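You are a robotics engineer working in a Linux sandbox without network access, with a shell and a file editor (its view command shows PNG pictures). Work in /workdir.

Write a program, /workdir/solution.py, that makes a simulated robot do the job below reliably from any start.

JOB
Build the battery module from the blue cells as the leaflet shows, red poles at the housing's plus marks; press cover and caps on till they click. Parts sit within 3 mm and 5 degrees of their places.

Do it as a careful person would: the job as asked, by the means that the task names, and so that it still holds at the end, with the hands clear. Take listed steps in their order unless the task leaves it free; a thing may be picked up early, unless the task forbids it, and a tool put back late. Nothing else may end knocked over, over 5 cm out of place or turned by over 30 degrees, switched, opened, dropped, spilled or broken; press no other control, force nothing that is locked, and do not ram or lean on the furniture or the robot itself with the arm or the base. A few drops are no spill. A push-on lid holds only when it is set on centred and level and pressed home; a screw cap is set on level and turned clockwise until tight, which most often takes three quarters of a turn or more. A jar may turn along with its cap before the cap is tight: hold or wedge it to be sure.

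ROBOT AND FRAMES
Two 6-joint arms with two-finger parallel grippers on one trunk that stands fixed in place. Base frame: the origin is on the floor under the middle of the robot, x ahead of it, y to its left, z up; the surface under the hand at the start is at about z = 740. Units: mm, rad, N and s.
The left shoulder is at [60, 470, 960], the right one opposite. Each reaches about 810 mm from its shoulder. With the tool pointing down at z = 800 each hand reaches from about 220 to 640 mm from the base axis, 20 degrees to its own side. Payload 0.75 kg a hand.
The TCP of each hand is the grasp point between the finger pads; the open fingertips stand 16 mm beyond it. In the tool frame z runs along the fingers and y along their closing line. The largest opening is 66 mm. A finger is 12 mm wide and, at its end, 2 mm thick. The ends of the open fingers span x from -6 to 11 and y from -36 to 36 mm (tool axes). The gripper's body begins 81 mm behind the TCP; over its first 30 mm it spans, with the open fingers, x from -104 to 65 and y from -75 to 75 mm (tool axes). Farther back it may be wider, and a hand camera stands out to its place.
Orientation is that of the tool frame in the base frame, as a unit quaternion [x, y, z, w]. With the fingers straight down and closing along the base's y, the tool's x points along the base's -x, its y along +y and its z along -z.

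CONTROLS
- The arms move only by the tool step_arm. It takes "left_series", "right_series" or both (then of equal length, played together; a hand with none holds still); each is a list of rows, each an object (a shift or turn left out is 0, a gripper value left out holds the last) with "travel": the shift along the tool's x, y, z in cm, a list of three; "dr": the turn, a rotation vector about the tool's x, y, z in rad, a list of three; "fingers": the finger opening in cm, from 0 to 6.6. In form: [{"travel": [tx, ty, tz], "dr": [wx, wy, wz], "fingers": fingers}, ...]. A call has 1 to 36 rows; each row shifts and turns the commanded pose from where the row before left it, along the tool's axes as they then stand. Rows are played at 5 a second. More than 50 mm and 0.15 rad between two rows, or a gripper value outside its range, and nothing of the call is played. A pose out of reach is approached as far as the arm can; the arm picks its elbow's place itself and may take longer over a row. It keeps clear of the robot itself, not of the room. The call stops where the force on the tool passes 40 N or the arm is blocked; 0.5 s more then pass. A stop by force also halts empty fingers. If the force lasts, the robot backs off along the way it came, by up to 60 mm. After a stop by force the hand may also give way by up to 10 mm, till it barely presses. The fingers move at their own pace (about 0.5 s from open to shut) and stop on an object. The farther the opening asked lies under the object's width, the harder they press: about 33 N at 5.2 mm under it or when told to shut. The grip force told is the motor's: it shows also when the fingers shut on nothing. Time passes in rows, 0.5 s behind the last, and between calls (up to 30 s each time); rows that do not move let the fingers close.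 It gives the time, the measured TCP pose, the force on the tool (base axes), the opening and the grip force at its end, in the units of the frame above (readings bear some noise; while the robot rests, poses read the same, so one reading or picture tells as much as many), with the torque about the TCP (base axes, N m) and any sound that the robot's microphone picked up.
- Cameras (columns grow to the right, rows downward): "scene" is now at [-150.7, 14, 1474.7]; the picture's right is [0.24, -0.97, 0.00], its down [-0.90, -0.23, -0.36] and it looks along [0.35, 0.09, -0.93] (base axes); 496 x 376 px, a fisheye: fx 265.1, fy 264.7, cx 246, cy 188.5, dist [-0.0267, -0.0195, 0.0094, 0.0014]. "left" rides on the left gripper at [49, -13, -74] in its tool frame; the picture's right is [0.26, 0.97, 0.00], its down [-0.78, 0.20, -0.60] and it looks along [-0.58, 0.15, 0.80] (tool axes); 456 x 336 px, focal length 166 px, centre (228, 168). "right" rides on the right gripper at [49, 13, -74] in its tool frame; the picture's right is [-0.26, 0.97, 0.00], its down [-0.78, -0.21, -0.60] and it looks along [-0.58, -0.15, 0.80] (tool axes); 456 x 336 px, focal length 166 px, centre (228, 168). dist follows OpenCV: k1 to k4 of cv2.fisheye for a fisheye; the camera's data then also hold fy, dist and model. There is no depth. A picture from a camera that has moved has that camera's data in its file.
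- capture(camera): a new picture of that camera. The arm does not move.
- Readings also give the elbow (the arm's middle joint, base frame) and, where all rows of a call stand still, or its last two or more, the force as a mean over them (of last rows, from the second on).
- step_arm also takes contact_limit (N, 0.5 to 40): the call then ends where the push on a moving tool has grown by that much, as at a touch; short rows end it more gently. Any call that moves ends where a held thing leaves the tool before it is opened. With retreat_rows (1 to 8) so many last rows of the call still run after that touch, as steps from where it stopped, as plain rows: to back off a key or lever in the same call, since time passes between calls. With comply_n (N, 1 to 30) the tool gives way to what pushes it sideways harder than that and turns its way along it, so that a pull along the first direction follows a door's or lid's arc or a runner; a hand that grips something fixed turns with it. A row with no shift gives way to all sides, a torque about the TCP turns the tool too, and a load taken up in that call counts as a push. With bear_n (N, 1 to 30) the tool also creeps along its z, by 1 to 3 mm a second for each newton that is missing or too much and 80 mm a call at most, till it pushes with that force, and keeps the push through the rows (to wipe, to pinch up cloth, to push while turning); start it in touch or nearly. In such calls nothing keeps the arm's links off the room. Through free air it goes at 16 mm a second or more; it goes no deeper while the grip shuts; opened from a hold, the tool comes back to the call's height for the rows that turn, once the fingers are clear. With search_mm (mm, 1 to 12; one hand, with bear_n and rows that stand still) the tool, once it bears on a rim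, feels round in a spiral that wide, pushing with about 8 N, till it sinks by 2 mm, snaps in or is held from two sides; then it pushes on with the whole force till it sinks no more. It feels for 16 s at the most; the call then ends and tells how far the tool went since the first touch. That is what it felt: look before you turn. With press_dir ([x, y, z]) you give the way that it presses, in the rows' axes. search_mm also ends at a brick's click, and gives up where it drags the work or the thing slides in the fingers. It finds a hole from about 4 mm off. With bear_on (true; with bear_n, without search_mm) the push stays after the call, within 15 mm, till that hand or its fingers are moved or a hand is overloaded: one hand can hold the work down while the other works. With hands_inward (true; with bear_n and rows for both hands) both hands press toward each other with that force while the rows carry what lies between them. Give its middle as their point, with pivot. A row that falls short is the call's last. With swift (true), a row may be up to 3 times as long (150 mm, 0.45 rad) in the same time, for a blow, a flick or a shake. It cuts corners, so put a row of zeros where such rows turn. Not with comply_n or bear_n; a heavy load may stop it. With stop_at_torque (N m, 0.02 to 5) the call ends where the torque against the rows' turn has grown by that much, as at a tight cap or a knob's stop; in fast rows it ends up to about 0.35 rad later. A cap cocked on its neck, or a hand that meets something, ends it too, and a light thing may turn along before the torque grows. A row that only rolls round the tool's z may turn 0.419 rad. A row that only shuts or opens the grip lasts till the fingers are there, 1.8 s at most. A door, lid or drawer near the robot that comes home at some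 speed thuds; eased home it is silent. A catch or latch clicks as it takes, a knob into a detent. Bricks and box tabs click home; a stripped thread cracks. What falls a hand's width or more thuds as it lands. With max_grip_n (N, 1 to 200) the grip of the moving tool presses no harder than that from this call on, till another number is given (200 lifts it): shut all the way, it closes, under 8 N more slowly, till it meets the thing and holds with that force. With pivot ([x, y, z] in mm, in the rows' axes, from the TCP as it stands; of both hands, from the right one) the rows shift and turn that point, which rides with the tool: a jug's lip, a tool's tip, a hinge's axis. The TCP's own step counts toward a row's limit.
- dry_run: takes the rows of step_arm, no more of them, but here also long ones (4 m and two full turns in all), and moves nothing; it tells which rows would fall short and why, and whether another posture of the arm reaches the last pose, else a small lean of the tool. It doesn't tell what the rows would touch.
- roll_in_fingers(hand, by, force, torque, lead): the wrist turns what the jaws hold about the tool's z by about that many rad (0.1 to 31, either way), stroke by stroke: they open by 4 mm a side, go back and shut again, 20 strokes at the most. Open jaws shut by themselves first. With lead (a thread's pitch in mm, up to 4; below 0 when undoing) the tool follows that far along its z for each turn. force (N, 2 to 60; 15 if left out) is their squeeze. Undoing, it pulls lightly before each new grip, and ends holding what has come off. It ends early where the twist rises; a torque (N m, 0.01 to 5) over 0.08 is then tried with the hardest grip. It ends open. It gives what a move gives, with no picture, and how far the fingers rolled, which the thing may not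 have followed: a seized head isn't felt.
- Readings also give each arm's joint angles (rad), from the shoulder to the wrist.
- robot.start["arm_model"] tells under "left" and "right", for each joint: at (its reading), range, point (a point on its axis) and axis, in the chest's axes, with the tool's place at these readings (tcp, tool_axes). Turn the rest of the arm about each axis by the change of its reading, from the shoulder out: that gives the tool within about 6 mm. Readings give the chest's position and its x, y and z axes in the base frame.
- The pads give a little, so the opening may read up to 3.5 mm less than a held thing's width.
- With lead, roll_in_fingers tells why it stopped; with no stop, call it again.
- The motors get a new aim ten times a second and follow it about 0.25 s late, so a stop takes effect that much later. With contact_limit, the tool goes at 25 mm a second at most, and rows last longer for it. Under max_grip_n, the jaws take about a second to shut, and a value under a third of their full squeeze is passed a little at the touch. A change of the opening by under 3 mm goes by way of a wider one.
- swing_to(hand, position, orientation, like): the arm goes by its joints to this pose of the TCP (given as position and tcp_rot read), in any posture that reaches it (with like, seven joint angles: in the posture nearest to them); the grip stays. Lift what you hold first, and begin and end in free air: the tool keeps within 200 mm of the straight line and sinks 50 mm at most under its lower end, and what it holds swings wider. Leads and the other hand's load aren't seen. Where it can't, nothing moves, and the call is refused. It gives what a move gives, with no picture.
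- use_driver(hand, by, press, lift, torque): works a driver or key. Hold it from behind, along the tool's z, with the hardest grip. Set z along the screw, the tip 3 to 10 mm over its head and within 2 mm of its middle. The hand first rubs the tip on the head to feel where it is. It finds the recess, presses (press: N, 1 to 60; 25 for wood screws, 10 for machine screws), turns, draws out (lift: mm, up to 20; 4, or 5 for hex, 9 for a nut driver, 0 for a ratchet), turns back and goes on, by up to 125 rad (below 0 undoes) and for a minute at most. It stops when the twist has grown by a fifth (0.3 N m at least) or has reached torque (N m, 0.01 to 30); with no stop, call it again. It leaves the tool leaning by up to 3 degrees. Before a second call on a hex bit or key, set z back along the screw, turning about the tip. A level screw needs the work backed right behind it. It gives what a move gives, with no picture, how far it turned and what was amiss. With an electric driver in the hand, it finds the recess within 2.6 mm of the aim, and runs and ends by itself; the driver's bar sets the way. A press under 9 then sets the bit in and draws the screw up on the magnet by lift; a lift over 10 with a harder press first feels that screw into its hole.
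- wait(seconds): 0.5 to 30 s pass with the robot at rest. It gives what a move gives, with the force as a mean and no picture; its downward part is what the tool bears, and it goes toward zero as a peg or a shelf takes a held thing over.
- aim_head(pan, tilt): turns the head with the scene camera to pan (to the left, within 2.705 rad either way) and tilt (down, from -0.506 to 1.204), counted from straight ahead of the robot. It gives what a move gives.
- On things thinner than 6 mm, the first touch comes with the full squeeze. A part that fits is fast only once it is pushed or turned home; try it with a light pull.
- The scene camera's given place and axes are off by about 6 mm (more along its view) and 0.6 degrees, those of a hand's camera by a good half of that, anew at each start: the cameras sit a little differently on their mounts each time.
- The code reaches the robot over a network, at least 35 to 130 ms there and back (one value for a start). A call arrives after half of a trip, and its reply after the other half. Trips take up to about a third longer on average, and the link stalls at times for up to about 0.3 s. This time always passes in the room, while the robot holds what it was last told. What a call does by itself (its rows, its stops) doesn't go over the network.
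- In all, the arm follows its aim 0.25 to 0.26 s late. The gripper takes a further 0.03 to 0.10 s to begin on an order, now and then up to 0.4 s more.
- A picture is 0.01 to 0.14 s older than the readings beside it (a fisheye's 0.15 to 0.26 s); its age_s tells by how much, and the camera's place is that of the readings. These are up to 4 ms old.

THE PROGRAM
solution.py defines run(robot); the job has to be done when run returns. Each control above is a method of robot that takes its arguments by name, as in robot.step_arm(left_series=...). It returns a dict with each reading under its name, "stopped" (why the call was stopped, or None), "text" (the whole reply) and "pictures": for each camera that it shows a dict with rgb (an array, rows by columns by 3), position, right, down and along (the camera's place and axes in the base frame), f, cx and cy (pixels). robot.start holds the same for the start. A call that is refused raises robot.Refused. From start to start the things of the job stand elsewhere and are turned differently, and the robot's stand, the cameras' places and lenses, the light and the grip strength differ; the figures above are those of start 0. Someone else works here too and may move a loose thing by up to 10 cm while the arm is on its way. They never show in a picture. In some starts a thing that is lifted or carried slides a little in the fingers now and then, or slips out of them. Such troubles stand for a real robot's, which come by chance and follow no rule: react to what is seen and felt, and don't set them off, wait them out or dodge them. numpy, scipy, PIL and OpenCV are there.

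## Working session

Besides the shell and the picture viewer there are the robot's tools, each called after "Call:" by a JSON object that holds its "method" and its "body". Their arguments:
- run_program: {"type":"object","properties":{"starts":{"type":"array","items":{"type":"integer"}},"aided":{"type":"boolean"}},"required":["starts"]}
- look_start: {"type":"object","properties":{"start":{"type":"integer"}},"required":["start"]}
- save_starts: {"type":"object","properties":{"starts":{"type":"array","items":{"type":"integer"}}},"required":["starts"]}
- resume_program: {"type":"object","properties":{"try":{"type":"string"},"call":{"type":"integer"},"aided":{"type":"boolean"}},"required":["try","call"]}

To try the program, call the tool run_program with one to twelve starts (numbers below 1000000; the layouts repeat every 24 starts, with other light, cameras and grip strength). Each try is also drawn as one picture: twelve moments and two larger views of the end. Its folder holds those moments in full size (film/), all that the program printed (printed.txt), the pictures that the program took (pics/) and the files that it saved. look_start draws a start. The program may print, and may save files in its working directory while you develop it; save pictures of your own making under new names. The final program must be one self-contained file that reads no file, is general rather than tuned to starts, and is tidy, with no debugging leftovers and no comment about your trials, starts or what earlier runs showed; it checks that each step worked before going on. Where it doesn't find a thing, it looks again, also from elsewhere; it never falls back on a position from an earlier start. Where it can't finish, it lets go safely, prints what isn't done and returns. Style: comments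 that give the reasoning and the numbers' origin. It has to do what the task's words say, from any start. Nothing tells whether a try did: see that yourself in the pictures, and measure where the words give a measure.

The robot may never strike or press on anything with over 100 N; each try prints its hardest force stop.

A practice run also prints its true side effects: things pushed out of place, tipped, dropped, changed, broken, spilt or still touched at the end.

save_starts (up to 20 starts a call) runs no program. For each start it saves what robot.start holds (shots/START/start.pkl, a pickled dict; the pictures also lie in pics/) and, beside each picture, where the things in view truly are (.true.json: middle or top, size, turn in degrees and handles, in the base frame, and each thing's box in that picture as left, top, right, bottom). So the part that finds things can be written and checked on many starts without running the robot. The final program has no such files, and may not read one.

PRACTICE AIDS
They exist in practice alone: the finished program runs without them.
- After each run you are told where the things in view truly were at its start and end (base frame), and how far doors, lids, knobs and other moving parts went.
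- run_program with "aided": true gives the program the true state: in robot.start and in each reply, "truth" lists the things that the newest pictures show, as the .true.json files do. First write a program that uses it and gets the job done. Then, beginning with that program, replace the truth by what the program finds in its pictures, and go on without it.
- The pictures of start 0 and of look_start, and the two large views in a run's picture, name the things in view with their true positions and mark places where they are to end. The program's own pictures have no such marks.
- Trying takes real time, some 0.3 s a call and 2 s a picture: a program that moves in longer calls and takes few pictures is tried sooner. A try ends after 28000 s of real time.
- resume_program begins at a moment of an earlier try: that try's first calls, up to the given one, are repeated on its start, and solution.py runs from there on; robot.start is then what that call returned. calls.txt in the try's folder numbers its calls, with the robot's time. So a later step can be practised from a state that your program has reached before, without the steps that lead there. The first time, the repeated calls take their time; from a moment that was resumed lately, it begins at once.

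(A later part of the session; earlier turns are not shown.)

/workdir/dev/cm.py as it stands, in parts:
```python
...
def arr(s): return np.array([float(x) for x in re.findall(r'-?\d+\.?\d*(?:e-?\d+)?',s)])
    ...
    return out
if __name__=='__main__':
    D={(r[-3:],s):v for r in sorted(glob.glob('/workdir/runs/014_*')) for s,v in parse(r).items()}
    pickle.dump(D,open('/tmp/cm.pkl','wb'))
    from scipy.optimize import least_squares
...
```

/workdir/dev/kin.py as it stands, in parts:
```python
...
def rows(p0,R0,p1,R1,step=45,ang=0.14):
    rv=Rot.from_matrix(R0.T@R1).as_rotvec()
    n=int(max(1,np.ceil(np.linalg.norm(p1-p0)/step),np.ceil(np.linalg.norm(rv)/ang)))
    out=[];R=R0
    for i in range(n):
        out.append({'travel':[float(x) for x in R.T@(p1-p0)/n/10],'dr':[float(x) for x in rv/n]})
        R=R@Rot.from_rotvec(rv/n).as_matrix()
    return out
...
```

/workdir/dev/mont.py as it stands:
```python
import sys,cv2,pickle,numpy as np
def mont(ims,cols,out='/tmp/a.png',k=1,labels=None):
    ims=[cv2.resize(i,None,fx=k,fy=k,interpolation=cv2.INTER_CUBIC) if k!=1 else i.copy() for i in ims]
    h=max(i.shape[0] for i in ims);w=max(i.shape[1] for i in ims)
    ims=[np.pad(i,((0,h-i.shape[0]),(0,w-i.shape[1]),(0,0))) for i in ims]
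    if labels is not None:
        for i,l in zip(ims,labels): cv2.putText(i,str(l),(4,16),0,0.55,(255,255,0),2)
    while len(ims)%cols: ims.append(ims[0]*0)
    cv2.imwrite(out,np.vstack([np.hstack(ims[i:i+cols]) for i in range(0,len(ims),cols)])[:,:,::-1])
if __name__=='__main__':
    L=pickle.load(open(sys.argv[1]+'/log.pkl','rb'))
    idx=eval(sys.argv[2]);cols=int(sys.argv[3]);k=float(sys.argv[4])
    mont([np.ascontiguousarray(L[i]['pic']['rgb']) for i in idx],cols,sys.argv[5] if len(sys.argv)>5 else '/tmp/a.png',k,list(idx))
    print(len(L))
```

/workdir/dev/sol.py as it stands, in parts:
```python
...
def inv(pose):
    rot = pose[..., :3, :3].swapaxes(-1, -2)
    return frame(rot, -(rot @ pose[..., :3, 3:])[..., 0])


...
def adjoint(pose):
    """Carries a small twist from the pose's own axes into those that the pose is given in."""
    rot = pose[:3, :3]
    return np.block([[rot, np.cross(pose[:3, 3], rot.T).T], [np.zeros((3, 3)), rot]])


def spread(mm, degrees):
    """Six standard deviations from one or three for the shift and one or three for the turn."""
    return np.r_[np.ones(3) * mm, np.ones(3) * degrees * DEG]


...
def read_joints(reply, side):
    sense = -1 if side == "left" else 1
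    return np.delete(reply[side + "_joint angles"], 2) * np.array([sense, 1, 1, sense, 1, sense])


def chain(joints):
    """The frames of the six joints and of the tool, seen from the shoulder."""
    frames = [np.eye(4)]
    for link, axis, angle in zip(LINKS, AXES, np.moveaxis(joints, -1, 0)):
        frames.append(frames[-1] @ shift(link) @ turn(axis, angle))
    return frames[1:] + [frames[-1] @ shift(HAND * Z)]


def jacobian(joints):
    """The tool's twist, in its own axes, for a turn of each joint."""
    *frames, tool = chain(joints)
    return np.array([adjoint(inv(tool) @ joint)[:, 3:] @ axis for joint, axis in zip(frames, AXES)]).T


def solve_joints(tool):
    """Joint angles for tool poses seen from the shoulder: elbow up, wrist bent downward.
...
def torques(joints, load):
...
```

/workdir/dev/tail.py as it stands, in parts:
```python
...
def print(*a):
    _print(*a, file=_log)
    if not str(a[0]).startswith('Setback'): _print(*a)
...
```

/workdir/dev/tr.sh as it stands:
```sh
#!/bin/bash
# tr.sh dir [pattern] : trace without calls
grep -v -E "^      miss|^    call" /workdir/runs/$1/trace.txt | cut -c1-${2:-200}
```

```bash
cd /workdir; cat > dev/cm2.py <<'EOF'
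from cm import *
from scipy.optimize import minimize
D=pickle.load(open('/tmp/cm.pkl','rb'));S=[]
for key,d in D.items():
    d=[x for x in d if x['seg']==0 and not x['contact']]
    if len(d)<40: continue
    C=np.array([x['C'] for x in d]);at=np.array([x['at'] for x in d]);way=np.array([x['way'] for x in d]);mv=np.array([x['moved'] for x in d]);load=np.array([x['load'] for x in d])
    ok=(np.abs(way)>.99)&(np.abs(mv)>0.012);t0=torques(at,0);t1=torques(at,1)-t0;tau=t0+0.5*t1*load[:,None]
    r=((at-solve_joints(C)+np.pi)%(2*np.pi)-np.pi)*1e3
    Ji=np.array([np.linalg.inv(jacobian(q)) for q in at]);HE=np.array([j@adjoint(inv(c)) for j,c in zip(Ji,C)])*1e3
    n=len(d);dg=lambda v:v[:,:,None]*np.eye(6)
    H=np.concatenate([dg(t0)[:,:,1:5],dg(t1*load[:,None])[:,:,1:5],dg(-way),dg(-way*np.abs(tau))[:,:,1:5],dg(np.ones((n,6)))[:,:,1:5]],2)
    S.append((key,r,ok,Ji*1e3,HE,H,load,at))
names=['sag']*4+['load']*4+['fr']*6+['lf']*4+['c']*4
def fit(h,show=False,mask=None):
    mm,dg,sq=np.abs(h[:3]);P=S[0][5].shape[2];N=P+6*len(S);A=np.zeros((N,N));b=np.zeros(N);c=0;ld=0;cnt=0;rows=[]
    for k,(key,r,ok,Ji,HE,H,load,at) in enumerate(S):
        R=(Ji*spread(mm,dg)**2)@Ji.swapaxes(1,2)+np.eye(6)*(sq**2+1e6*~ok)[:,None]
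        Li=np.linalg.inv(np.linalg.cholesky(R));M=np.zeros((len(r),6,N));M[:,:,:P]=H;M[:,:,P+6*k:P+6*k+6]=HE
        Mw=(Li@M).reshape(-1,N);rw=(Li@r[...,None]).ravel();A+=Mw.T@Mw;b+=Mw.T@rw;c+=rw@rw;ld+=np.linalg.slogdet(R)[1].sum();rows.append(M)
    if mask is not None: A[mask,mask]+=1e9
    x=np.linalg.solve(A,b)
    if show:
        sd=np.sqrt(np.diag(np.linalg.inv(A)))
        for nm in dict.fromkeys(names): i=[j for j,a in enumerate(names) if a==nm];print(nm,x[i],'+-',sd[i])
        for M,(key,r,ok,Ji,HE,H,load,at) in zip(rows,S):
            e=r-M@x;full=ok[:,[0,1,2,4]].all(1);ce=np.array([chain(q)[-1][:3,:3]@(np.linalg.inv(j)@(v*o))[:3] for j,v,o,q in zip(Ji,e,ok,at)])
            w=H[:,range(6),range(8,14)]
            print(key,full.sum(),'cart sd',ce[full].std(0),'loaded',ce[full&(load>0)].mean(0) if (full&(load>0)).any() else '','ac',np.corrcoef(ce[full][1:,2],ce[full][:-1,2])[0,1].round(2),'dfr',np.array([(e*w)[ok[:,j],j].mean() for j in range(6)]).round(1))
    return c-b@x+ld
if __name__=='__main__':
    f=minimize(fit,[.6,.15,1.],method='Nelder-Mead',options=dict(maxfev=70));print(f.x,f.fun);fit(f.x,True)
    print(fit(f.x,True,[18,19,20,21]))
EOF
cd dev; OMP_NUM_THREADS=1 python3 cm2.py
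```

```text
[0.87 0.13 1.37] 71333.39378553373
sag [ 2.96  1.99 15.07  9.89] +- [0.06 0.29 0.9  0.87]
load [1.39 1.09 4.95 2.04] +- [0.06 0.14 0.5  0.61]
fr [4.67 4.93 5.29 0.99 1.03 4.64] +- [0.13 0.4  0.52 0.16 0.16 0.13]
lf [1.05 0.44 2.54 1.5 ] +- [0.05 0.14 0.61 0.69]
c [-1.54  1.78 -0.19  0.61] +- [0.61 0.96 0.21 0.29]
('100', 'l') 28 cart sd [1.5  0.79 1.24] loaded [-0.8  -0.04 -1.43] ac 0.56 dfr [ 1.1 -0.7 -1.5 -0.3 -0.3 -0. ]
('100', 'r') 19 cart sd [0.61 0.76 0.52] loaded  ac -0.13 dfr [ 1.7 -0.4 -1.1  0.2 -0.4 -1.3]
('101', 'l') 13 cart sd [0.92 1.17 0.89] loaded [0.97 0.18 0.48] ac 0.15 dfr [-0.8  0.  -1.1 -0.3 -1.7  0.2]
('101', 'r') 14 cart sd [1.23 0.91 0.59] loaded  ac -0.26 dfr [-0.9 -2.  -2.8  0.3 -0.9 -0.6]
('102', 'l') 11 cart sd [0.71 0.59 0.88] loaded  ac -0.11 dfr [ 0.5  0.1  0.2 -0.1 -1.   0.1]
('103', 'l') 11 cart sd [1.07 0.9  0.55] loaded  ac -0.09 dfr [ 0.5 -0.6 -2.1 -0.7 -0.4  1. ]
('t96', 'r') 18 cart sd [1.47 1.56 1.27] loaded  ac 0.32 dfr [-1.1 -1.  -1.   1.1  0.1  0.3]
('t97', 'l') 26 cart sd [1.89 0.97 0.97] loaded [ 0.62 -1.51  0.73] ac 0.02 dfr [ 0.1  1.2  1.4 -1.4  0.1 -1. ]
('t97', 'r') 15 cart sd [0.94 0.66 0.66] loaded  ac 0.18 dfr [-0.2 -0.  -2.  -0.2 -0.2 -1.1]
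('t98', 'l') 30 cart sd [1.   0.73 0.9 ] loaded [-0.81 -0.21  0.11] ac 0.0 dfr [0.4 0.2 0.3 0.5 0.5 0.2]
('t98', 'r') 33 cart sd [1.16 0.78 1.31] loaded [-1.45  0.33 -0.56] ac 0.38 dfr [-0.3  0.1 -1.6 -0.2 -0.1 -1.3]
('t99', 'l') 29 cart sd [1.3  1.08 1.64] loaded [ 0.27 -0.09  0.72] ac 0.57 dfr [ 0.4 -0.2  0.4 -1.4 -0.6 -0.5]
('t99', 'r') 15 cart sd [1.17 0.63 0.91] loaded  ac 0.12 dfr [-0.5  0.2 -2.8 -0.8 -1.3 -2.4]
sag [ 2.83  2.56 14.93  9.52] +- [0.04 0.08 0.9  0.81]
load [1.4  1.1  4.93 2.09] +- [0.06 0.14 0.5  0.61]
fr [4.69 4.38 5.26 0.99 1.04 4.64] +- [0.13 0.35 0.51 0.16 0.16 0.13]
lf [1.11 0.45 2.55 1.56] +- [0.04 0.14 0.61 0.69]
c [-0.  0. -0.  0.] +- [0. 0. 0. 0.]
('100', 'l') 28 cart sd [1.51 0.8  1.23] loaded [-0.81 -0.02 -1.43] ac 0.52 dfr [ 1.2 -0.7 -1.5 -0.3 -0.3 -0.1]
('100', 'r') 19 cart sd [0.61 0.78 0.5 ] loaded  ac -0.25 dfr [ 1.8 -0.4 -1.1  0.2 -0.4 -1.2]
('101', 'l') 13 cart sd [0.91 1.19 0.88] loaded [0.97 0.19 0.56] ac 0.12 dfr [-0.7 -0.  -1.1 -0.3 -1.7  0.2]
('101', 'r') 14 cart sd [1.22 0.92 0.6 ] loaded  ac -0.26 dfr [-0.9 -2.1 -2.8  0.3 -0.9 -0.6]
('102', 'l') 11 cart sd [0.69 0.62 0.86] loaded  ac -0.1 dfr [ 0.6  0.1  0.3 -0.1 -1.   0. ]
('103', 'l') 11 cart sd [1.07 0.9  0.55] loaded  ac -0.11 dfr [ 0.6 -0.7 -2.1 -0.8 -0.4  1. ]
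('t96', 'r') 18 cart sd [1.47 1.59 1.28] loaded  ac 0.33 dfr [-1.  -1.1 -0.9  1.   0.2  0.3]
('t97', 'l') 26 cart sd [1.89 0.97 0.97] loaded [ 0.61 -1.48  0.73] ac 0.08 dfr [ 0.2  1.2  1.4 -1.5  0.1 -1. ]
('t97', 'r') 15 cart sd [0.93 0.68 0.65] loaded  ac 0.15 dfr [-0.2 -0.1 -2.1 -0.2 -0.2 -1.1]
('t98', 'l') 30 cart sd [0.98 0.73 0.91] loaded [-0.79 -0.19  0.05] ac 0.03 dfr [0.5 0.2 0.3 0.5 0.6 0.2]
('t98', 'r') 33 cart sd [1.16 0.79 1.31] loaded [-1.48  0.25 -0.56] ac 0.35 dfr [-0.3  0.1 -1.5 -0.2 -0.1 -1.3]
('t99', 'l') 29 cart sd [1.31 1.11 1.66] loaded [ 0.26 -0.09  0.73] ac 0.58 dfr [ 0.4 -0.2  0.4 -1.4 -0.6 -0.5]
('t99', 'r') 15 cart sd [1.18 0.64 0.91] loaded  ac 0.11 dfr [-0.5  0.1 -2.8 -0.7 -1.3 -2.3]
71343.81121192002
```

```bash
cd /workdir; dev/tr.sh 014_start96 175 | sed -n '/look#2[0-9] /,$p' | grep -v "^  File\|^    [a-z~^]*[ .(_^~].*[)^]$" | awk '/LEG|Setb|SEARCH|down|misfit|ok=False|search/ || /held=False/' | head -120
```

```text
    look#20 cell held=False ok=True pres 0.75 agree 0.76 d [-0.1  1.2  0.7] [ 0.5 -0.7  0.7] true [45.  1. 55.] yaw 0 tilt 0 err [0.5 0.6 0.2]
   misfit 0.37 [1.  3.  0.7]
 LEG cell [485. 412. 796.] up1.00 left cost 0.2 stop None rough False w56 lean 1
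    look#21 cell held=False ok=True pres 1.30 agree 0.86 d [-2.2 -1.5 -0.1] [-1.   1.5 -0.1] true [-305.   50.   51.] yaw 0 tilt 0 err [ 0.7  0.5 -0.5]
   down [ 1.  -0.8 -0.4]
   down [ 1.1 -0.3 -0.5]
   held misfit 0.19
    look#26 cell held=False ok=True pres 0.97 agree 0.77 d [-0.2 -0.7  0.5] [-0.5  0.3  0.1] true [-45.   1.  55.] yaw 0 tilt 0 err [-0.5 -0.2 -0.6]
   misfit 0.10 [ 1.2 -1.2 -0.1]
 LEG cell [638. 469. 790.] up1.00 left cost 0.9 stop None rough False w56 lean 12
    look#27 cell held=False ok=True pres 1.23 agree 0.85 d [ 1.2 -0.9  0.7] [-0.4 -0.3  0.7] true [-362.  202.   45.] yaw -85 tilt 0 err [-0.3 -0.7  0.3]
   down [-0.8  0.8 -1.6]
   down [ 0.   1.7 -0.6]
   held misfit 0.23
    look#32 cell held=False ok=True pres 0.85 agree 0.75 d [-0.8 -0.   0.2] [0.3 0.4 0.6] true [15.  0. 55.] yaw 1 tilt 0 err [0.3 0.  0. ]
   misfit 0.20 [-1.2 -0.1  0.5]
 LEG cell [395. 276. 793.] up0.99 left cost 5.6 stop [572. 487.] rough False w56 lean 18
    look#33 cell held=False ok=True pres 1.63 agree 0.76 d [0.3 0.3 0.8] [-0.  -0.4  0.6] true [-169.  -40.   48.] yaw -50 tilt 8 err [0.1 0.  0.6]
    look#36 cell held=False ok=True pres 1.74 agree 0.82 d [-0.4  0.1 -0.2] [-0.2  0.1 -0.3] true [-379.  138.   45.] yaw 14 tilt 0 err [-1.4 -1.   0.6]
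 LEG cell [572. 487. 791.] up1.00 left cost 2.1 stop None rough False w56 lean 22
    look#37 cell held=False ok=True pres 1.41 agree 0.75 d [ 0.9 -0.2 -0.2] [-0.2 -0.1  0.1] true [-379.  138.   45.] yaw 14 tilt 0 err [-0.5 -0.9  0.4]
   down [2.8 0.7 0.7]
   down [3.2 0.4 1. ]
   held misfit 0.62
    look#42 cell held=False ok=True pres 0.85 agree 0.85 d [ 0.5 -0.9  1. ] [-1.6 -0.5  0.4] true [74.  1. 55.] yaw 0 tilt 0 err [0.4 1.3 1.9]
   misfit 1.02 [ 0.8 -4.3  2.5]
Setback: the cell does not sit in its place
 LEG cell [438.  32. 803.] up1.00 left cost 2.1 stop None rough False w56 lean 22
    look#43 cell held=False ok=True pres 1.02 agree 0.66 d [-1.1  4.3 -1.3] [2.5 1.1 0.2] true [74.  1. 55.] yaw 0 tilt 0 err [ 0.5 -0.9  0.5]
   down [-0.   1.3 -2.1]
   down [-0.5  0.7 -0. ]
   held misfit 0.52
    look#48 cell held=False ok=True pres 1.04 agree 0.66 d [-2.1  0.9 -0.2] [ 0.8  1.1 -0.1] true [75.  0. 55.] yaw 1 tilt 0 err [ 2.1 -1.4  0.7]
   misfit 0.52 [-5.3  2.9  1.3]
 LEG carrier [ 475. -282.  761.] up1.00 right cost 3.3 stop None rough False w58.4 lean 25
    look#49 carrier held=False ok=True pres 0.67 agree 0.43 d [ 1.  -0.5  0.2] [ 0.3 -0.1 -0.3] true [389.  39.  14.] yaw 81 tilt 5 err [-0.4  0.1  0.8]
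   down [-0.1 -0.3  1. ]
   held misfit 0.43
    look#54 carrier held=False ok=True pres 0.65 agree 0.91 d [1.  0.2 0. ] [ 0.2  0.1 -0.1] true [  1.   1. 103.] yaw 0 tilt 0 err [ 0.5 -0.7  0.9]
   misfit 0.50 [1.6 0.3 0.9]
 LEG copper strap [296.  66. 745.] up1.00 left cost 1.0 stop None rough False w12.8 lean 12
    look#55 copper strap held=False ok=True pres 0.97 agree 0.88 d [-0.2  0.2  0.3] [-0.2  0.   0. ] true [  40. -140.   -1.] yaw 82 tilt 0 err [ 0.  -0.4  0.5]
   down [ 0.5 -0.9  1.3]
   held misfit 0.44
    look#60 copper strap held=False ok=True pres 0.68 agree 0.90 d [ 0.2 -0.1 -0.4] [-0.7 -0.8  0.1] true [-59.  17. 104.] yaw 0 tilt 0 err [-0.2 -0.  -0.1]
   misfit 0.38 [-1.  -0.7  0.1]
 LEG copper strap [292.  27. 745.] up1.00 left cost 1.0 stop None rough False w12.8 lean 12
    look#61 copper strap held=False ok=True pres 0.96 agree 0.89 d [-0.1 -0.   0.4] [ 0.1 -0.1  0.3] true [  80. -144.   -1.] yaw 68 tilt 0 err [-0.8 -0.   0.5]
   down [ 1.2 -1.5  2.1]
   held misfit 1.15
   down [ 1.7 -0.8  2.2]
   held misfit 0.93
    look#68 copper strap held=False ok=True pres 0.75 agree 0.81 d [ 0.6  0.3 -0.2] [ 0.4 -0.1 -1.2] true [  0.  17. 104.] yaw -1 tilt 0 err [0.6 0.  2. ]
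   misfit 0.84 [-0.8 -0.9  2.2]
 LEG copper strap [321. 239. 745.] up1.00 left cost 1.1 stop None rough False w12.8 lean 12
    look#69 copper strap held=False ok=True pres 0.93 agree 0.79 d [ 0.1 -0.5  0.2] [ 0.1 -0.2  0.5] true [-133. -115.   -1.] yaw 21 tilt 0 err [-0.6  0.7  0.4]
   down [ 0.6 -1.2 -1.7]
   held misfit 0.63
    look#74 copper strap held=False ok=True pres 0.65 agree 0.80 d [ 0.  -0.  -0.6] [0.  2.1 0.1] true [ 59.  17. 104.] yaw -2 tilt 0 err [ 1.6 -0.4 -2.5]
   misfit 0.91 [ 1.   0.5 -2.3]
 LEG copper strap [ 420. -335.  745.] up1.00 right cost 2.9 stop None rough False w12.8 lean 45
    look#75 copper strap held=False ok=True pres 0.91 agree 0.89 d [-0.  -0.3  0.7] [0.1 0.3 0.8] true [442. -16.  -1.] yaw 16 tilt 0 err [-0.5  0.1  0.6]
   down [0.2 2.3 0.4]
   held misfit 0.57
    look#80 copper strap held=False ok=True pres 0.74 agree 0.81 d [ 1.5 -0.8  0. ] [ 0.3  0.6 -0.2] true [-30. -16. 104.] yaw -1 tilt 0 err [-0.3 -0.1 -0.7]
   misfit 0.25 [-0.4 -0.5 -0.5]
 LEG copper strap [452. -96. 745.] up1.00 right cost 1.6 stop None rough False w12.8 lean 30
    look#81 copper strap held=False ok=True pres 0.94 agree 0.70 d [ 0.2 -0.2  0.3] [ 0.  -0.1  0.6] true [203.  15.  -1.] yaw 19 tilt 0 err [-0.2  0.5  0.5]
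   down [1.1 1.  0.5]
   held misfit 0.44
    look#86 copper strap held=False ok=True pres 0.51 agree 0.85 d [ 0.1 -0.1  0.6] [ 0.4  0.1 -1. ] true [ 29. -15. 104.] yaw 1 tilt 0 err [ 0.4 -0.   1.6]
   misfit 0.65 [-0.9  0.9  1.8]
 LEG silver strap [581.  61. 745.] up1.00 left cost 3.9 stop None rough False w12.8 lean 45
    look#87 silver strap held=False ok=True pres 0.95 agree 0.79 d [-0.1 -0.2  0.2] [0.1 0.7 0.3] true [ 45. 145.  -1.] yaw 5 tilt 0 err [ 0.4 -0.2  0.5]
    look#90 silver strap held=True ok=False pres 0.42 agree 0.19 d [ -5.8   7.8 -10.1] [  6.7 -23.4  -8.7] true [-92. -14. 121.] yaw -1 tilt 3 err [ -5.5   7.3 -10.6]
Setback: the silver strap doesn't sit in the hand as it should
    look#92 silver strap held=False ok=True pres 0.97 agree 0.93 d [-8.6 -0.4 -2.6] [ 0.8 -0.2 -1.2] true [ -81. -145.   -1.] yaw 73 tilt 0 err [-0.1 -0.3 -0.3]
 LEG silver strap [290. 187. 744.] up1.00 left cost 1.9 stop None rough False w12.8 lean 1
    look#93 silver strap held=False ok=True pres 0.97 agree 0.95 d [-0.2 -0.5  0.5] [-0.1  0.1 -0.6] true [ -81. -145.   -1.] yaw 73 tilt 0 err [-0.5  0.1  0.2]
    look#96 silver strap held=True ok=False pres 0.38 agree 0.05 d [-17.2  -8.2  11.6] [-13.6 -37.7  34.1] true [-90. -16. 119.] yaw -1 tilt 1 err [20.2  7.5 11.7]
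Setback: the silver strap doesn't sit in the hand as it should
    look#97 silver strap held=True ok=False pres 0.77 agree 0.16 d [  7.8   5.3 -12.4] [ 12.  -26.6 -34.4] true [-283.  178.   21.] yaw -86 tilt 38 err [-1.3  8.   8.3]
Setback: stopped in row 11 (left hand): the force on the tool passed its limit at 40 N (the readings are from after the stop); the commanded pose is now the measured one
Setback: stopped in row 28 (left hand): the arm was blocked (hand on something outside); the commanded pose is now the measured one
Setback: stopped in row 6 (left hand): the force on the tool passed its limit at 54 N (the readings are from after the stop); the commanded pose is now the measured one
Setback: something is in the way of the left hand
Setback: a move was refused: row 1 steps farther than a row can; nothing moved
Setback: a move was refused: row 1 steps farther than a row can; nothing moved
Setback: a move was refused: row 1 steps farther than a row can; nothing moved
Setback: a move was refused: row 1 steps farther than a row can; nothing moved
Setback: a move was refused: row 1 steps farther than a row can; nothing moved
Setback: a move was refused: row 1 steps farther than a row can; nothing moved
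    raise Setback(f"a move was refused: {refusal}") from refusal
<run_path>.Setback: a move was refused: row 1 steps farther than a row can; nothing moved
```

```bash
cd /workdir; f() { dev/tr.sh 014_start$1 175 | grep -v "^  File\|^    [a-z~^]*[ .(_^~].*[)^]$"; }; f 97 | grep -B3 -A22 -m1 "Setback" ; echo; f 100 | grep -B3 -A22 -m1 "Setback"
```

```text
   misfit 0.37 [0.1 0.5 1. ]
 LEG copper strap [612. -67. 745.] up1.00 right cost 3.7 stop None rough False w12.8 lean 45
    look#67 copper strap held=False ok=False pres 0.00 agree -1.00 d [ -2.5   0.9 -14.7] [-0.1  6.2  3.1] true [ 38. 120.  -1.] yaw -24 tilt 0 err [ 78.4  -5.1 -14.8]
Setback: the copper strap is not where it was
SEARCHED copper strap [608.  -74.9 758.8] -> [([584.0, 88.0, 745.0], np.float64(1.0)), ([619.0, 18.0, 745.0], np.float64(1.0))]  true [ 34. 120.  -1.] yaw -24 tilt 0 err [-0.5
 LEG copper strap [584.  88. 745.] up1.00 left cost 13.4 stop [329.  99.] rough True w14 lean 35
    look#68 copper strap held=False ok=True pres 0.96 agree 0.81 d [0.6 0.2 0. ] [ 0.3 -0.1 -0. ] true [-37.  85.  -1.] yaw -37 tilt 0 err [0.1 0.4 0.2]
    look#69 copper strap held=True ok=True pres 0.79 agree 0.34 d [ 0.5 -2.2  0.1] [-0.6 -0.4 -1.7] true [-38.  86.  39.] yaw -39 tilt 17 err [ 0.5  0.1 -1. ]
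    look#70 copper strap held=True ok=True pres 0.52 agree 0.47 d [-0.  -0.   0.4] [-0.   1.2  0.4] true [ -49. -170.   39.] yaw -30 tilt 2 err [-1.2  0.7 -0.7]
    look#71 copper strap held=False ok=True pres 0.82 agree 0.89 d [ 0.1  0.  -0.4] [-0.8  0.2  0. ] true [ -47. -169.   -1.] yaw -30 tilt 0 err [-1.1 -0.2 -0.2]
 LEG copper strap [329.  98. 744.] up1.00 left cost 2.0 stop None rough False w12.8 lean 12
    look#72 copper strap held=False ok=True pres 0.87 agree 0.90 d [-0.7 -0.4  0.7] [0.1 0.6 0.3] true [ -47. -169.   -1.] yaw -30 tilt 0 err [-0.3 -0.2  0.5]
    look#73 copper strap held=True ok=True pres 0.88 agree 0.66 d [-0.1  1.7 -0.4] [ 0.6 -0.1 -0.4] true [ -48. -175.   38.] yaw -31 tilt 1 err [-0.4  0.9 -0.3]
    look#74 copper strap held=True ok=True pres 0.75 agree 0.72 d [ 0.2  0.  -0.3] [ 0.5 -0.1  0.5] true [-32. -15. 121.] yaw -1 tilt 1 err [ 0.  -0.1 -0.6]
    look#75 copper strap held=True ok=True pres 0.74 agree 0.61 d [ 0.  -0.  -0.1] [0.2 0.3 0.1] true [-31. -17. 113.] yaw -2 tilt 1 err [ 0.4  0.7 -0.6]
   down [-0.1 -0.6  0.3]
    look#76 copper strap held=True ok=True pres 0.65 agree 0.55 d [-0.3 -0.   0.2] [0.1 0.5 0.2] true [-30. -16. 104.] yaw -2 tilt 1 err [0.1 0.4 0.2]
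   held misfit 0.20
    look#77 copper strap held=False ok=True pres 0.66 agree 0.91 d [ 0.1  0.  -0. ] [0.4 2.1 0.1] true [-30. -16. 104.] yaw -2 tilt 0 err [0.4 0.4 0.2]
   misfit 0.36 [0.3 0.  0.4]
 LEG copper strap [618.  18. 745.] up1.00 left cost 159.7 stop [331. 235.] rough True w14 lean 30
Setback: the copper strap can't be reached
SEARCHED copper strap [618.3  18.  745. ] -> [([619.0, 18.0, 745.0], np.float64(1.0))]  true [ 34. 120.  -1.] yaw -24 tilt 0 err [-0.8  0.1  0.2]
 LEG copper strap [619.  18. 745.] up1.00 left cost 123.4 stop [315. 499.] rough True w14 lean 44
    look#78 copper strap held=False ok=True pres 0.90 agree 0.74 d [-0.3 -0.8 -0.2] [ 0.8 -0.1 -0.4] true [ 34. 120.  -1.] yaw -24 tilt 0 err [-0.1  0.7 -0. ]
    look#79 copper strap held=True ok=True pres 0.76 agree 0.72 d [ 2.7 -0.3 -0.2] [ 1.2 -4.1 -1.1] true [ 31. 119.  36.] yaw -43 tilt 15 err [ 0.5  1.  -0.1]

   misfit 0.20 [-0.2 -0.2 -0.4]
 LEG silver strap [319. 124. 745.] up1.00 left cost 0.8 stop None rough False w12.8 lean 0
    look#75 silver strap held=False ok=False pres 0.00 agree -1.00 d [ -5.8  -1.2 -17.9] [-10.3   4.   -0.9] true [-150. -177.   -1.] yaw 58 tilt 0 err [ 23.8  54.9 -17.5]
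Setback: the silver strap is not where it was
SEARCHED silver strap [315.7 125.4 758.1] -> [([325.0, 17.0, 745.0], np.float64(1.0)), ([259.0, 150.0, 745.0], np.float64(1.0))]  true [-150. -177.   -1.] yaw 58 tilt 0 err [-
 LEG silver strap [325.  17. 745.] up1.00 left cost 0.9 stop None rough False w12.8 lean 12
    look#76 silver strap held=False ok=True pres 0.98 agree 0.91 d [ 0.  -0.3 -0. ] [-0.4 -1.1  0. ] true [ -17. -111.   -1.] yaw 74 tilt 0 err [-0.6 -0.3  0.3]
    look#77 silver strap held=True ok=True pres 0.75 agree 0.68 d [-0.4 -0.  -0.4] [-0.5  2.8 -0.8] true [ -14. -110.   47.] yaw 74 tilt 1 err [ 0.1 -0.4 -0.2]
    look#78 silver strap held=True ok=True pres 0.19 agree 0.78 d [-0.4 -0.3 -0.7] [-0.7 -1.2  0.3] true [-91. -16. 128.] yaw -1 tilt 2 err [ 0.4  0.3 -1.3]
    look#79 silver strap held=True ok=True pres 0.21 agree 0.80 d [-0.5 -0.1 -0.4] [-1.   0.2 -0.1] true [-90. -16. 122.] yaw -1 tilt 1 err [ 1.2 -0.3 -1.7]
   down [ 0.1 -0.7 -1.6]
    look#80 silver strap held=True ok=True pres 0.12 agree 0.80 d [-0.1 -0.3 -0.5] [-0.1  0.   0. ] true [-91. -15. 104.] yaw -1 tilt 2 err [ 1.9  0.2 -2. ]
   held misfit 0.59
    look#81 silver strap held=False ok=True pres 0.03 agree 0.68 d [ 0.   0.4 -0.1] [-0.2 -1.2  0.1] true [-91. -15. 104.] yaw -1 tilt 1 err [ 2.  -0.2 -2.1]
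   misfit 0.73 [-1.  -0.3 -1.9]
 LEG silver strap [259. 150. 745.] up1.00 left cost 2.9 stop None rough False w12.8 lean 30
    look#82 silver strap held=False ok=True pres 0.93 agree 0.83 d [ 0.  -0.2  0.1] [ 0.6 -0.4  0.3] true [-150. -177.   -1.] yaw 58 tilt 0 err [-0.3 -0.1  0.3]
    look#83 silver strap held=True ok=True pres 0.34 agree 0.64 d [0.1 0.3 0. ] [-0.3  0.9  0.4] true [-150. -178.   45.] yaw 58 tilt 1 err [-0.  -0.5 -0.9]
    look#84 silver strap held=True ok=True pres 0.49 agree 0.64 d [-0.4 -0.3  0.3] [0.4 0.8 0.5] true [ 89. -15. 129.] yaw 2 tilt 1 err [-0.1 -0.6  0.7]
    look#85 silver strap held=True ok=True pres 0.40 agree 0.85 d [-0.9  0.2  0.5] [-0.  -0.2  0.1] true [ 90. -16. 123.] yaw 1 tilt 1 err [-0.6  0.1  0.2]
   down [ 0.5 -0.5  1.4]
    look#86 silver strap held=True ok=False pres 0.69 agree 0.03 d [-19.1  13.6   0. ] [ 3.4 -4.9 -8.3] true [ 91. -15. 104.] yaw 1 tilt 2 err [-20.7  12.5   1. ]
Setback: the silver strap doesn't sit in the hand as it should
    look#87 silver strap held=True ok=True pres 0.49 agree 0.58 d [ 12.7 -11.7   4.2] [ 0.2 14.   7.1] true [-135. -170.   42.] yaw -51 tilt 8 err [-6.5  6.   6.6]
    look#88 silver strap held=False ok=True pres 0.40 agree 0.33 d [ 0.5 -0.2 -1. ] [ 0.1 -3.1  1. ] true [-131. -156.   -1.] yaw -57 tilt 0 err [-6.1  8.4  4.4]
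 LEG silver strap [288. 137. 749.] up1.00 right cost 1.0 stop None rough False w12.8 lean 26
```

```bash
cd /workdir; sed -n '/LEG cover/,$p' runs/014_start98/trace.txt | grep -v "^      miss" | cut -c1-220 | sed -n '1,75p'; grep -m2 TEXT runs/014_start98/trace.txt | cut -c1-1500
```

```text
 LEG cover [ 488. -382.  748.] up1.00 right cost 0.3 stop None rough False w58.2 lean 12
    call#593 t1147 r n15  gap65.8 F[-2  0  3]  
    look#139 cover held=False ok=True pres 0.96 agree 0.84 d [-0.   0.2 -0.1] [ 0.2  0.  -0. ] true [328.   5.   2.] yaw 11 tilt 0 err [-0.9  1.  -0.2]
    call#595 t1150 r n7  gap65.8 F[0 0 4]  
    call#596 t1151 r n2  gap57.1 F[ 1 -2  5]  
    call#597 t1153 r n7  gap57.1 F[ 0 -1 -6]  
    look#140 cover held=True ok=True pres 0.91 agree 0.78 d [-0.5  0.2  0.2] [ 0.4  0.1 -0.1] true [329.   3.  47.] yaw 11 tilt 0 err [-0.9  1.5  0.2]
    call#599 t1158 r n19  gap57.1 F[0 0 3]  
    look#141 cover held=True ok=True pres 0.72 agree 0.77 d [ 0.  0. -0.] [ 0.1  0.  -0. ] true [ -2.  -1. 130.] yaw -1 tilt 1 err [-0.3  0.8  0.3]
    call#601 t1159 r n2  gap57.1 F[15 14 -1]  
    call#602 t1160 r n2  gap57.1 F[-6 -6 -2]  
    call#603 t1161 r n2  gap57.1 F[-13 -11  -2]  
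    call#604 t1162 r n4  gap57.1 F[0 2 3]  
    call#605 t1164 r n2  gap57.1 F[-8 -7  0]  
    look#142 cover held=True ok=True pres 0.70 agree 0.78 d [ 0. -0. -0.] [-0.1 -0.   0. ] true [  1.   1. 120.] yaw -1 tilt 0 err [-1.2 -0.4  0.4]
    call#607 t1165 r n2  gap57.1 F[2 2 0]  
    call#608 t1166 r n2  gap57.1 F[2 2 0]  
    call#609 t1167 r n2  gap57.1 F[-9 -8 -1]  
    call#610 t1168 r n2  gap57.1 F[4 2 1]  
    call#611 t1170 r n9  gap57.1 F[3 3 8]  ['heard:snap']
   down [-0.7  0.4  0. ]
    call#612 t1173 r n10 {'bear_n': 12} gap57.1 F[ 3  4 15]  
TEXT time_s: 1172.8 | left_position: [217.8, 561.9, 1081.1] | left_tcp_rot: [-0.257, 0.966, -0.02, -0.019] | left_ft_force: [0.0, -1.1, 0.3] | left_mean force: [0.74, 0.03, 0.03] | left_moment: [0.03, -0.01, 0.03] | left
   pressed [1.  1.4 0.2]
    call#613 t1175 r n10 {'bear_n': 20} gap57.1 F[-2 -3 21]  
TEXT time_s: 1175.3 | left_position: [217.8, 561.9, 1081.1] | left_tcp_rot: [-0.257, 0.966, -0.02, -0.019] | left_ft_force: [1.0, 1.4, -0.1] | left_mean force: [0.5, 0.09, 0.34] | left_moment: [0.03, 0.0, 0.03] | left_fi
   pressed [ 1.   2.2 -0.3]
    call#614 t1178 r n10 {'bear_n': 30} gap57.1 F[-6 -7 33]  
TEXT time_s: 1177.9 | left_position: [217.8, 561.9, 1081.2] | left_tcp_rot: [-0.257, 0.966, -0.02, -0.019] | left_ft_force: [-0.2, 0.0, 1.1] | left_mean force: [0.54, -0.05, 0.0] | left_moment: [0.0, 0.01, 0.04] | left_f
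   pressed [2.6 2.8 0.2]
    look#143 cover held=True ok=True pres 0.66 agree 0.74 d [ 0.5 -0.1  0.4] [-0.1 -1.8  0.1] true [ -2.   2. 106.] yaw 0 tilt 0 err [-1.  -0.5  1.3]
   held misfit 0.72
    call#616 t1180 r n2  gap66.0 F[7 5 2]  ["right hand out of reach, approached as far as the arm can:row 1 (row 1: the arm can't take that pose from this posture; short by 0.0 mm and 0.052 rad)"]
    call#617 t1182 r n7  gap66.0 F[ 1  2 -6]  
Setback: something is in the way of the right hand
 LEG cover [487. -52. 853.] up1.00 right cost 0.4 stop None rough False w58.2 lean 22
    call#618 t1184 r n8  gap66.0 F[0 1 2]  
Setback: something is in the way of the right hand
 LEG cover [487. -52. 853.] up1.00 right cost 0.4 stop None rough False w58.2 lean 22
    call#619 t1189 r n18  gap66.0 F[0 0 4]  
Setback: something is in the way of the right hand
 LEG cover [487. -52. 853.] up1.00 right cost 0.4 stop None rough False w58.2 lean 22
Setback: a move was refused: row 10 steps farther than a row can; nothing moved
 LEG cover [487. -52. 853.] up1.00 right cost 0.4 stop None rough False w58.2 lean 22
Setback: a move was refused: row 10 steps farther than a row can; nothing moved
 LEG cover [487. -52. 853.] up1.00 right cost 0.4 stop None rough False w58.2 lean 22
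Setback: a move was refused: row 10 steps farther than a row can; nothing moved
 LEG cover [487. -52. 853.] up1.00 right cost 0.4 stop None rough False w58.2 lean 22
Setback: a move was refused: row 10 steps farther than a row can; nothing moved
 LEG cover [487. -52. 853.] up1.00 right cost 0.4 stop None rough False w58.2 lean 22
Setback: a move was refused: row 10 steps farther than a row can; nothing moved
 LEG cover [487. -52. 853.] up1.00 right cost 0.4 stop None rough False w58.2 lean 22
Setback: a move was refused: row 10 steps farther than a row can; nothing moved
 LEG cover [487. -52. 853.] up1.00 right cost 0.4 stop None rough False w58.2 lean 22
Setback: a move was refused: row 10 steps farther than a row can; nothing moved
    call#620 t1198 r n34  gap66.0 F[ 4 -2  3]  ['heard:pop']
Traceback (most recent call last):
  File "solution.py", line 1853, in run
    try: _run(_Robot(robot))
         ~~~~^^^^^^^^^^^^^^^
  File "solution.py", line 1767, in run
    job.park(side)
    ~~~~~~~~^^^^^^
  File "solution.py", line 1484, in park
    arm.travel(pose)
    ~~~~~~~~~~^^^^^^
  File "solution.py", line 1393, in travel
    self.move(route(self.world, self.side, self.joints, self.world.joints(self.side, pose), points)[1:], BRISK, opening)
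    ~~~~~~~~~^^^^^^^^^^^^^^^^^^^^^^^^^^^^^^^^^^^^^^^^^^^^^^^^^^^^^^^^^^^^^^^^^^^^^^^^^^^^^^^^^^^^^^^^^^^^^^^^^^^^^^^^^^^
  File "solution.py", line 1375, in move
    raise Setback(stopped or f"something is in the way of the {self.side} hand")
<run_path>.Setback: something is in the way of the right hand

END cpu 104 calls 620
TEXT time_s: 1172.8 | left_position: [217.8, 561.9, 1081.1] | left_tcp_rot: [-0.257, 0.966, -0.02, -0.019] | left_ft_force: [0.0, -1.1, 0.3] | left_mean force: [0.74, 0.03, 0.03] | left_moment: [0.03, -0.01, 0.03] | left_finger_gap: 21.1 | left_grip_force: 0.0 | left_joint angles: [-0.559, -0.55, 0.0, 2.007, 0.028, 1.733, -0.035] | left_elbow: [-29.9, 414.2, 1247.1] | right_position: [484.4, -50.7, 864.6] | right_tcp_rot: [0.695, 0.71, 0.093, -0.067] | right_ft_force: [2.8, 3.9, 14.8] | right_mean force: [2.9, 2.7, 12.82] | right_moment: [-0.31, 0.19, -0.04] | right_finger_gap: 57.1 | right_grip_force: 31.6 | right_joint angles: [0.731, 0.855, 0.0, 0.892, 0.155, 1.22, 2.238] | right_elbow: [258.1, -293.0, 1111.9] | right joints allow a turn about the tool's z of: [0.698, -5.236] | chest position: [-0.4, -0.3, 959.9] | chest axes: [[1.0, 0.0, 0.0003], [0.0, 1.0, 0.0001], [-0.0003, -0.0001, 1.0]] | head pan, tilt: [0.051, 0.85]
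TEXT time_s: 1175.3 | left_position: [217.8, 561.9, 1081.1] | left_tcp_rot: [-0.257, 0.966, -0.02, -0.019] | left_ft_force: [1.0, 1.4, -0.1] | left_mean force: [0.5, 0.09, 0.34] | left_moment: [0.03, 0.0, 0.03] | left_finger_gap: 21.1 | left_grip_force: 0.2 | left_joint angles: [-0.559, -0.55, 0.0, 2.007, 0.028, 1.733, -0.035] | left_elbow: [-29.9, 414.2, 1247.1] | right_position: [484.8, -49.9, 864.5] | right_tcp_rot: [0.694, 0.71, 0.097, -0.07] | right_ft_force: [-1.5, -3.1, 21.0] | right_mean force: [0.15, -0.57, 19.63] | right_moment: [-0.32, 0.78, 0.07] | right_finger_gap: 57.1 | right_grip_force: 31.4 | right_joint angles: [0.73, 0.852, 0.0, 0.901, 0.162, 1.208, 2.232] | right_elbow: [258.0, -292.9, 1112.9] | right joints allow a turn about the tool's z of: [0.698, -5.236] | chest position: [-0.5, -0.3, 959.9] | chest axes: [[1.0, 0.0, 0.0005], [0.0, 1.0, 0.0002], [-0.0005, -0.0002, 1.0]] | head pan, tilt: [0.051, 0.85]
```

```bash
cd /workdir; sed -n '/look#79 /,$p' runs/014_start97/trace.txt | cut -c1-250 | head -24;  grep -n "Setback\|LEG c\|ROOM" runs/014_start99/trace.txt | cut -c1-150 | tail -32
```

```text
    look#79 copper strap held=True ok=True pres 0.76 agree 0.72 d [ 2.7 -0.3 -0.2] [ 1.2 -4.1 -1.1] true [ 31. 119.  36.] yaw -43 tilt 15 err [ 0.5  1.  -0.1]
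    call#419 t789 l n29  gap9.0 F[3 0 4]  
      miss [-3.2  0.8  1.6] q [ -2.2  -3.3  -0.7  18.5  12.9 -14.1] way [ 0.6  1.   1.  -1.  -1.   1. ] fr [0.7 1.7 1.6 0.4 0.4 0.5] at [0.473, 0.372, 2.183, -0.48, 1.182, 2.655] aim [0.4781, 0.3766, 2.1866, -0.5012, 1.1727, 2.6714]
    look#80 copper strap held=True ok=True pres 0.67 agree 0.74 d [-0.   0.8  0.3] [ 1.2  0.1 -0.4] true [-450. -184.   46.] yaw 69 tilt 0 err [-1.1 -0.8  1.1]
    call#421 t792 l n6  gap9.0 F[-5 -2  4]  
      miss [1.7 1.1 1.1] q [ -2.7   2.2 -11.9   8.5  11.4 -12.2] way [ 1.  1. -1. -1. -1.  1.] fr [0.7 1.8 1.6 1.4 1.1 0.8] at [0.478, 0.49, 2.166, -0.522, 1.101, 2.714] aim [0.4853, 0.4894, 2.164, -0.5344, 1.0923, 2.7296]
    call#422 t794 l n7  gap9.0 F[1 1 7]  
      miss [-1.   0.   1.6] q [ -0.4  -5.6   2.1   5.1   4.5 -10.9] way [ 1.  1.  1. -1. -1.  1.] fr [0.7 1.7 1.5 1.8 1.7 1. ] at [0.48, 0.522, 2.175, -0.534, 1.063, 2.733] aim [0.4852, 0.529, 2.1765, -0.5435, 1.0604, 2.7483]
    call#423 t795 l n2  gap18.0 F[2 0 4]  
    call#424 t797 l n7  gap18.0 F[ 5  1 -5]  
      miss [0.9 0.8 2. ] q [-1.1 -8.  -1.4  3.7  1.6 -2.5] way [ 0.8 -1.   0.9  1.   1.  -1. ] fr [0.7 1.7 1.5 1.8 1.7 1. ] at [0.482, 0.379, 2.183, -0.506, 1.178, 2.679] aim [0.4868, 0.3606, 2.1859, -0.5091, 1.1832, 2.6771]
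    look#81 copper strap held=False ok=True pres 0.90 agree 0.76 d [-0.1  1.2  0.1] [0.8 0.1 0.9] true [-448. -183.   -1.] yaw 70 tilt 0 err [-1.9  0.5  1.8]
 LEG copper strap [314. 500. 746.] up1.00 left cost 0.7 stop None rough False w12.8 lean 13
    call#426 t802 l n22  gap22.0 F[ 6  2 -5]  
      miss [0.1 0.9 1.1] q [ 1.5 -5.6  2.3  4.2 -1.4 -2.4] way [-1. -1.  1.  1. -1. -1.] fr [0.7 1.6 1.5 1.6 1.6 0.9] at [0.077, 0.209, 2.335, 0.066, 0.794, 0.33] aim [0.0706, 0.1918, 2.3336, 0.0643, 0.7937, 0.3282]
    look#82 copper strap held=False ok=True pres 0.79 agree 0.72 d [-0.3 -0.9 -0.3] [ 0.6 -0.   0.6] true [-448. -183.   -1.] yaw 70 tilt 0 err [-1.1 -0.2  1.4]
    call#428 t804 l n7  gap22.2 F[-4  1 26]  
      miss [-3.2  0.8  3.7] q [ -0.3 -12.1   3.2   4.2  22.2   0.2] way [-1.   1.   0.7  1.  -1.  -1. ] fr [0.8 1.6 1.5 1.4 1.5 0.9] at [0.066, 0.351, 2.347, 0.099, 0.656, 0.269] aim [0.0613, 0.3633, 2.3443, 0.097, 0.6322, 0.2648]
    call#429 t806 l n3  gap22.2 F[-12   0  35]  
      miss [-3.1  0.8  3.6] q [  1.7 -10.1   0.2  -0.8  26.2   7.2] way [ 0.2  1.  -1.  -1.  -1.  -0.1] fr [0.8 1.7 1.4 1.2 2.  0.9] at [0.068, 0.353, 2.344, 0.094, 0.66, 0.276] aim [0.0674, 0.3644, 2.3307, 0.0931, 0.6315, 0.2683]
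    call#430 t807 l n3  gap22.0 F[-2 -1  2] stopped in row 3 (left hand): the force on the tool passed its limit at 40 N (the readings are from after the stop); the commanded pose is now the measured one ['stops so far:1, the hardest at 40 N', 'stopp
      miss [-2.8  0.7  3.9] q [  1.7 -10.1  -1.8  -1.8  29.2   7.2] way [-1.   1.  -0.1  0.6 -1.  -1. ] fr [0.8 1.8 1.4 1.2 2.  0.9] at [0.068, 0.353, 2.342, 0.093, 0.663, 0.276] aim [0.068, 0.3413, 2.3365, 0.0931, 0.6638, 0.276]
Setback: stopped in row 3 (left hand): the force on the tool passed its limit at 40 N (the readings are from after the stop); the commanded pose is now the measured one
 LEG copper strap [314. 499. 746.] up1.00 left cost 0.8 stop None rough False w12.8 lean 13
444:Setback: the carrier doesn't sit in the hand as it should
456: LEG carrier [347. 207. 748.] up1.00 left cost 4.1 stop None rough False w58.4 lean 0
499: LEG copper strap [331.  38. 745.] up1.00 left cost 1.0 stop None rough False w12.8 lean 12
533: LEG copper strap [ 342. -142.  745.] up1.00 left cost 1.8 stop None rough False w12.8 lean 30
572: LEG copper strap [620. 154. 745.] up1.00 left cost 2.0 stop None rough False w12.8 lean 30
613: LEG copper strap [ 469. -299.  745.] up1.00 right cost 4.7 stop [342.   9.] rough False w8.6 lean 0
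640: LEG copper strap [342.   9. 744.] up1.00 left cost 1.2 stop None rough False w8.6 lean 11
676: LEG copper strap [ 547. -114.  745.] up1.00 right cost 4.8 stop [367.  21.] rough False w8.6 lean 12
712: LEG copper strap [367.  20. 745.] up1.00 left cost 0.8 stop None rough False w12.8 lean 12
776:Setback: the silver strap doesn't sit in the hand as it should
902: LEG cover [ 468. -117.  748.] up1.00 left cost 5.0 stop None rough False w58.2 lean 38
943:Setback: something is in the way of the left hand
944: LEG cover [492. 149. 852.] up1.00 left cost 0.2 stop None rough False w58.2 lean 14
948:Setback: something is in the way of the left hand
949: LEG cover [492. 149. 852.] up1.00 left cost 0.2 stop None rough False w58.2 lean 14
952:Setback: something is in the way of the left hand
953: LEG cover [492. 149. 852.] up1.00 left cost 0.2 stop None rough False w58.2 lean 14
956:Setback: something is in the way of the left hand
957: LEG cover [492. 149. 852.] up1.00 left cost 0.2 stop None rough False w58.2 lean 14
960:Setback: something is in the way of the left hand
961: LEG cover [492. 149. 852.] up1.00 left cost 0.2 stop None rough False w58.2 lean 14
964:Setback: something is in the way of the left hand
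965: LEG cover [492. 149. 852.] up1.00 left cost 0.2 stop None rough False w58.2 lean 14
968:Setback: something is in the way of the left hand
969: LEG cover [492. 149. 852.] up1.00 left cost 0.2 stop None rough False w58.2 lean 14
972:Setback: something is in the way of the left hand
973: LEG cover [492. 149. 852.] up1.00 left cost 0.2 stop None rough False w58.2 lean 14
976:Setback: something is in the way of the left hand
977: LEG cover [492. 149. 852.] up1.00 left cost 0.2 stop None rough False w58.2 lean 14
980:Setback: something is in the way of the left hand
997:    raise Setback(stopped or f"something is in the way of the {self.side} hand")
998:<run_path>.Setback: something is in the way of the left hand
```

```bash
cd /workdir; cat > dev/cm3.py <<'EOF'
from cm import *
R=[]
for run in sorted(glob.glob('/workdir/runs/014_*')):
    L=open(run+'/trace.txt').read().split('\n')
    for i,l in enumerate(L):
        if l.startswith('Setback: a move') or 'bear_n' in l: break
        m=re.match(r'    look#(\d+)',l);m2=re.match(r'      miss \[(.*?)\] q \[(.*?)\] way \[(.*?)\] fr \[(.*?)\] at \[(.*?)\] aim \[(.*?)\]',L[i-1])
        if m and m2:
            s=pickle.load(open(f'{run}/snap{int(m[1]):03d}.pkl','rb'));r=s['reply'];side=s['side'];q=read_joints(r,side);T=chain(q)[-1]
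            W=np.r_[T[:3,:3].T@r[side+'_ft_force']/1000,T[:3,:3].T@r[side+'_moment']]
            R.append((q,arr(m2[6]),jacobian(q).T@W,torques(q,0),arr(m2[3]),side=='left','cell held=True' in l))
q,aim,tw,tg,way,left,cell=map(np.array,zip(*R));print(len(q))
for j in range(6):
    A=np.c_[tw[:,j],tg[:,j],np.ones(len(q))] if j not in(0,5) else np.c_[tw[:,j],np.ones(len(q))];y=(q-aim)[:,j]*1e3
    x=np.linalg.lstsq(A,y,rcond=None)[0];o=(np.abs(way[:,j])>.99)&~cell
    print(j,x,'res',(y-A@x).std().round(2),'of',y.std().round(2),'fric Nm',(tw[o,j]*way[o,j]).mean().round(3),(tw[o,j]*way[o,j]).std().round(3), 'mean',tw[o,j].mean().round(2))
EOF
cd dev; OMP_NUM_THREADS=1 python3 cm3.py
```

```text
406
0 [ 1.38 -0.01] res 3.45 of 3.54 fric Nm -0.22 0.45 mean 0.01
1 [5.26 1.91 1.04] res 10.16 of 15.42 fric Nm -1.62 1.365 mean 0.51
2 [2.92 3.12 1.27] res 8.5 of 10.54 fric Nm -1.583 1.087 mean 0.27
3 [-0.29 19.45  0.22] res 3.74 of 4.82 fric Nm 0.109 0.212 mean -0.01
4 [-0.22 11.42  0.29] res 5.66 of 5.88 fric Nm -0.0 1.212 mean 0.04
5 [44.48 -0.17] res 4.48 of 5.79 fric Nm -0.07 0.044 mean -0.01
```

```bash
cd /workdir; python3 -c "
import sys;sys.path.insert(0,'dev')
from mont import *
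import cv2
ims=[cv2.imread(f'runs/014_start97/look{n:03d}.jpg')[...,::-1] for n in (78,79,81,82)]
mont(ims,2,'/tmp/m.png',0.8)"; sed -n '/look#82 /,$p' runs/014_start97/trace.txt | grep -v "^      miss"| cut -c1-180 | sed -n '5,22p'
```

```text
Setback: stopped in row 3 (left hand): the force on the tool passed its limit at 40 N (the readings are from after the stop); the commanded pose is now the measured one
 LEG copper strap [314. 499. 746.] up1.00 left cost 0.8 stop None rough False w12.8 lean 13
    call#431 t809 l n8  gap22.0 F[1 0 4]  ['stops so far:1, the hardest at 40 N']
    look#83 copper strap held=False ok=True pres 0.92 agree 0.80 d [-0.1 -0.4  0.6] [-0.5  0.7 -0.7] true [-448. -183.   -1.] yaw 70 tilt 0 err [-0.7 -0.3  2. ]
    call#433 t810 l n3  gap22.0 F[-7  0  2]  ['stops so far:1, the hardest at 40 N']
    call#434 t812 l n7  gap22.0 F[-2  0 20]  ['stops so far:1, the hardest at 40 N']
    call#435 t814 l n3  gap22.2 F[ 1  0 28]  ['stops so far:1, the hardest at 40 N']
    call#436 t814 l n2  gap22.5 F[-8 -1 35]  ['stops so far:1, the hardest at 40 N']
    call#437 t816 l n2  gap22.2 F[-3 -1  3] stopped in row 2 (left hand): the force on the tool passed its limit at 40 N (the readings are from after the stop); the commanded pose 
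Setback: stopped in row 2 (left hand): the force on the tool passed its limit at 40 N (the readings are from after the stop); the commanded pose is now the measured one
 LEG copper strap [313. 499. 747.] up1.00 left cost 0.7 stop None rough False w12.8 lean 13
    call#438 t818 l n5  gap22.0 F[ 0  0 -6]  ['stops so far:2, the hardest at 40 N']
    look#84 copper strap held=False ok=True pres 0.75 agree 0.66 d [-0.6  0.2  0.2] [0.8 0.3 0.5] true [-448. -183.   -1.] yaw 70 tilt 0 err [-1.  -0.8  2.3]
    call#440 t820 l n7  gap22.5 F[-9 -1 33]  ['stops so far:2, the hardest at 40 N']
    call#441 t821 l n3  gap22.0 F[-3 -1  3] stopped in row 3 (left hand): the force on the tool passed its limit at 40 N (the readings are from after the stop); the commanded pose 
Setback: stopped in row 3 (left hand): the force on the tool passed its limit at 40 N (the readings are from after the stop); the commanded pose is now the measured one
 LEG copper strap [313. 499. 747.] up1.00 left cost 0.7 stop None rough False w12.8 lean 13
    call#442 t823 l n8  gap22.0 F[1 0 3]  ['stops so far:3, the hardest at 40 N']
```

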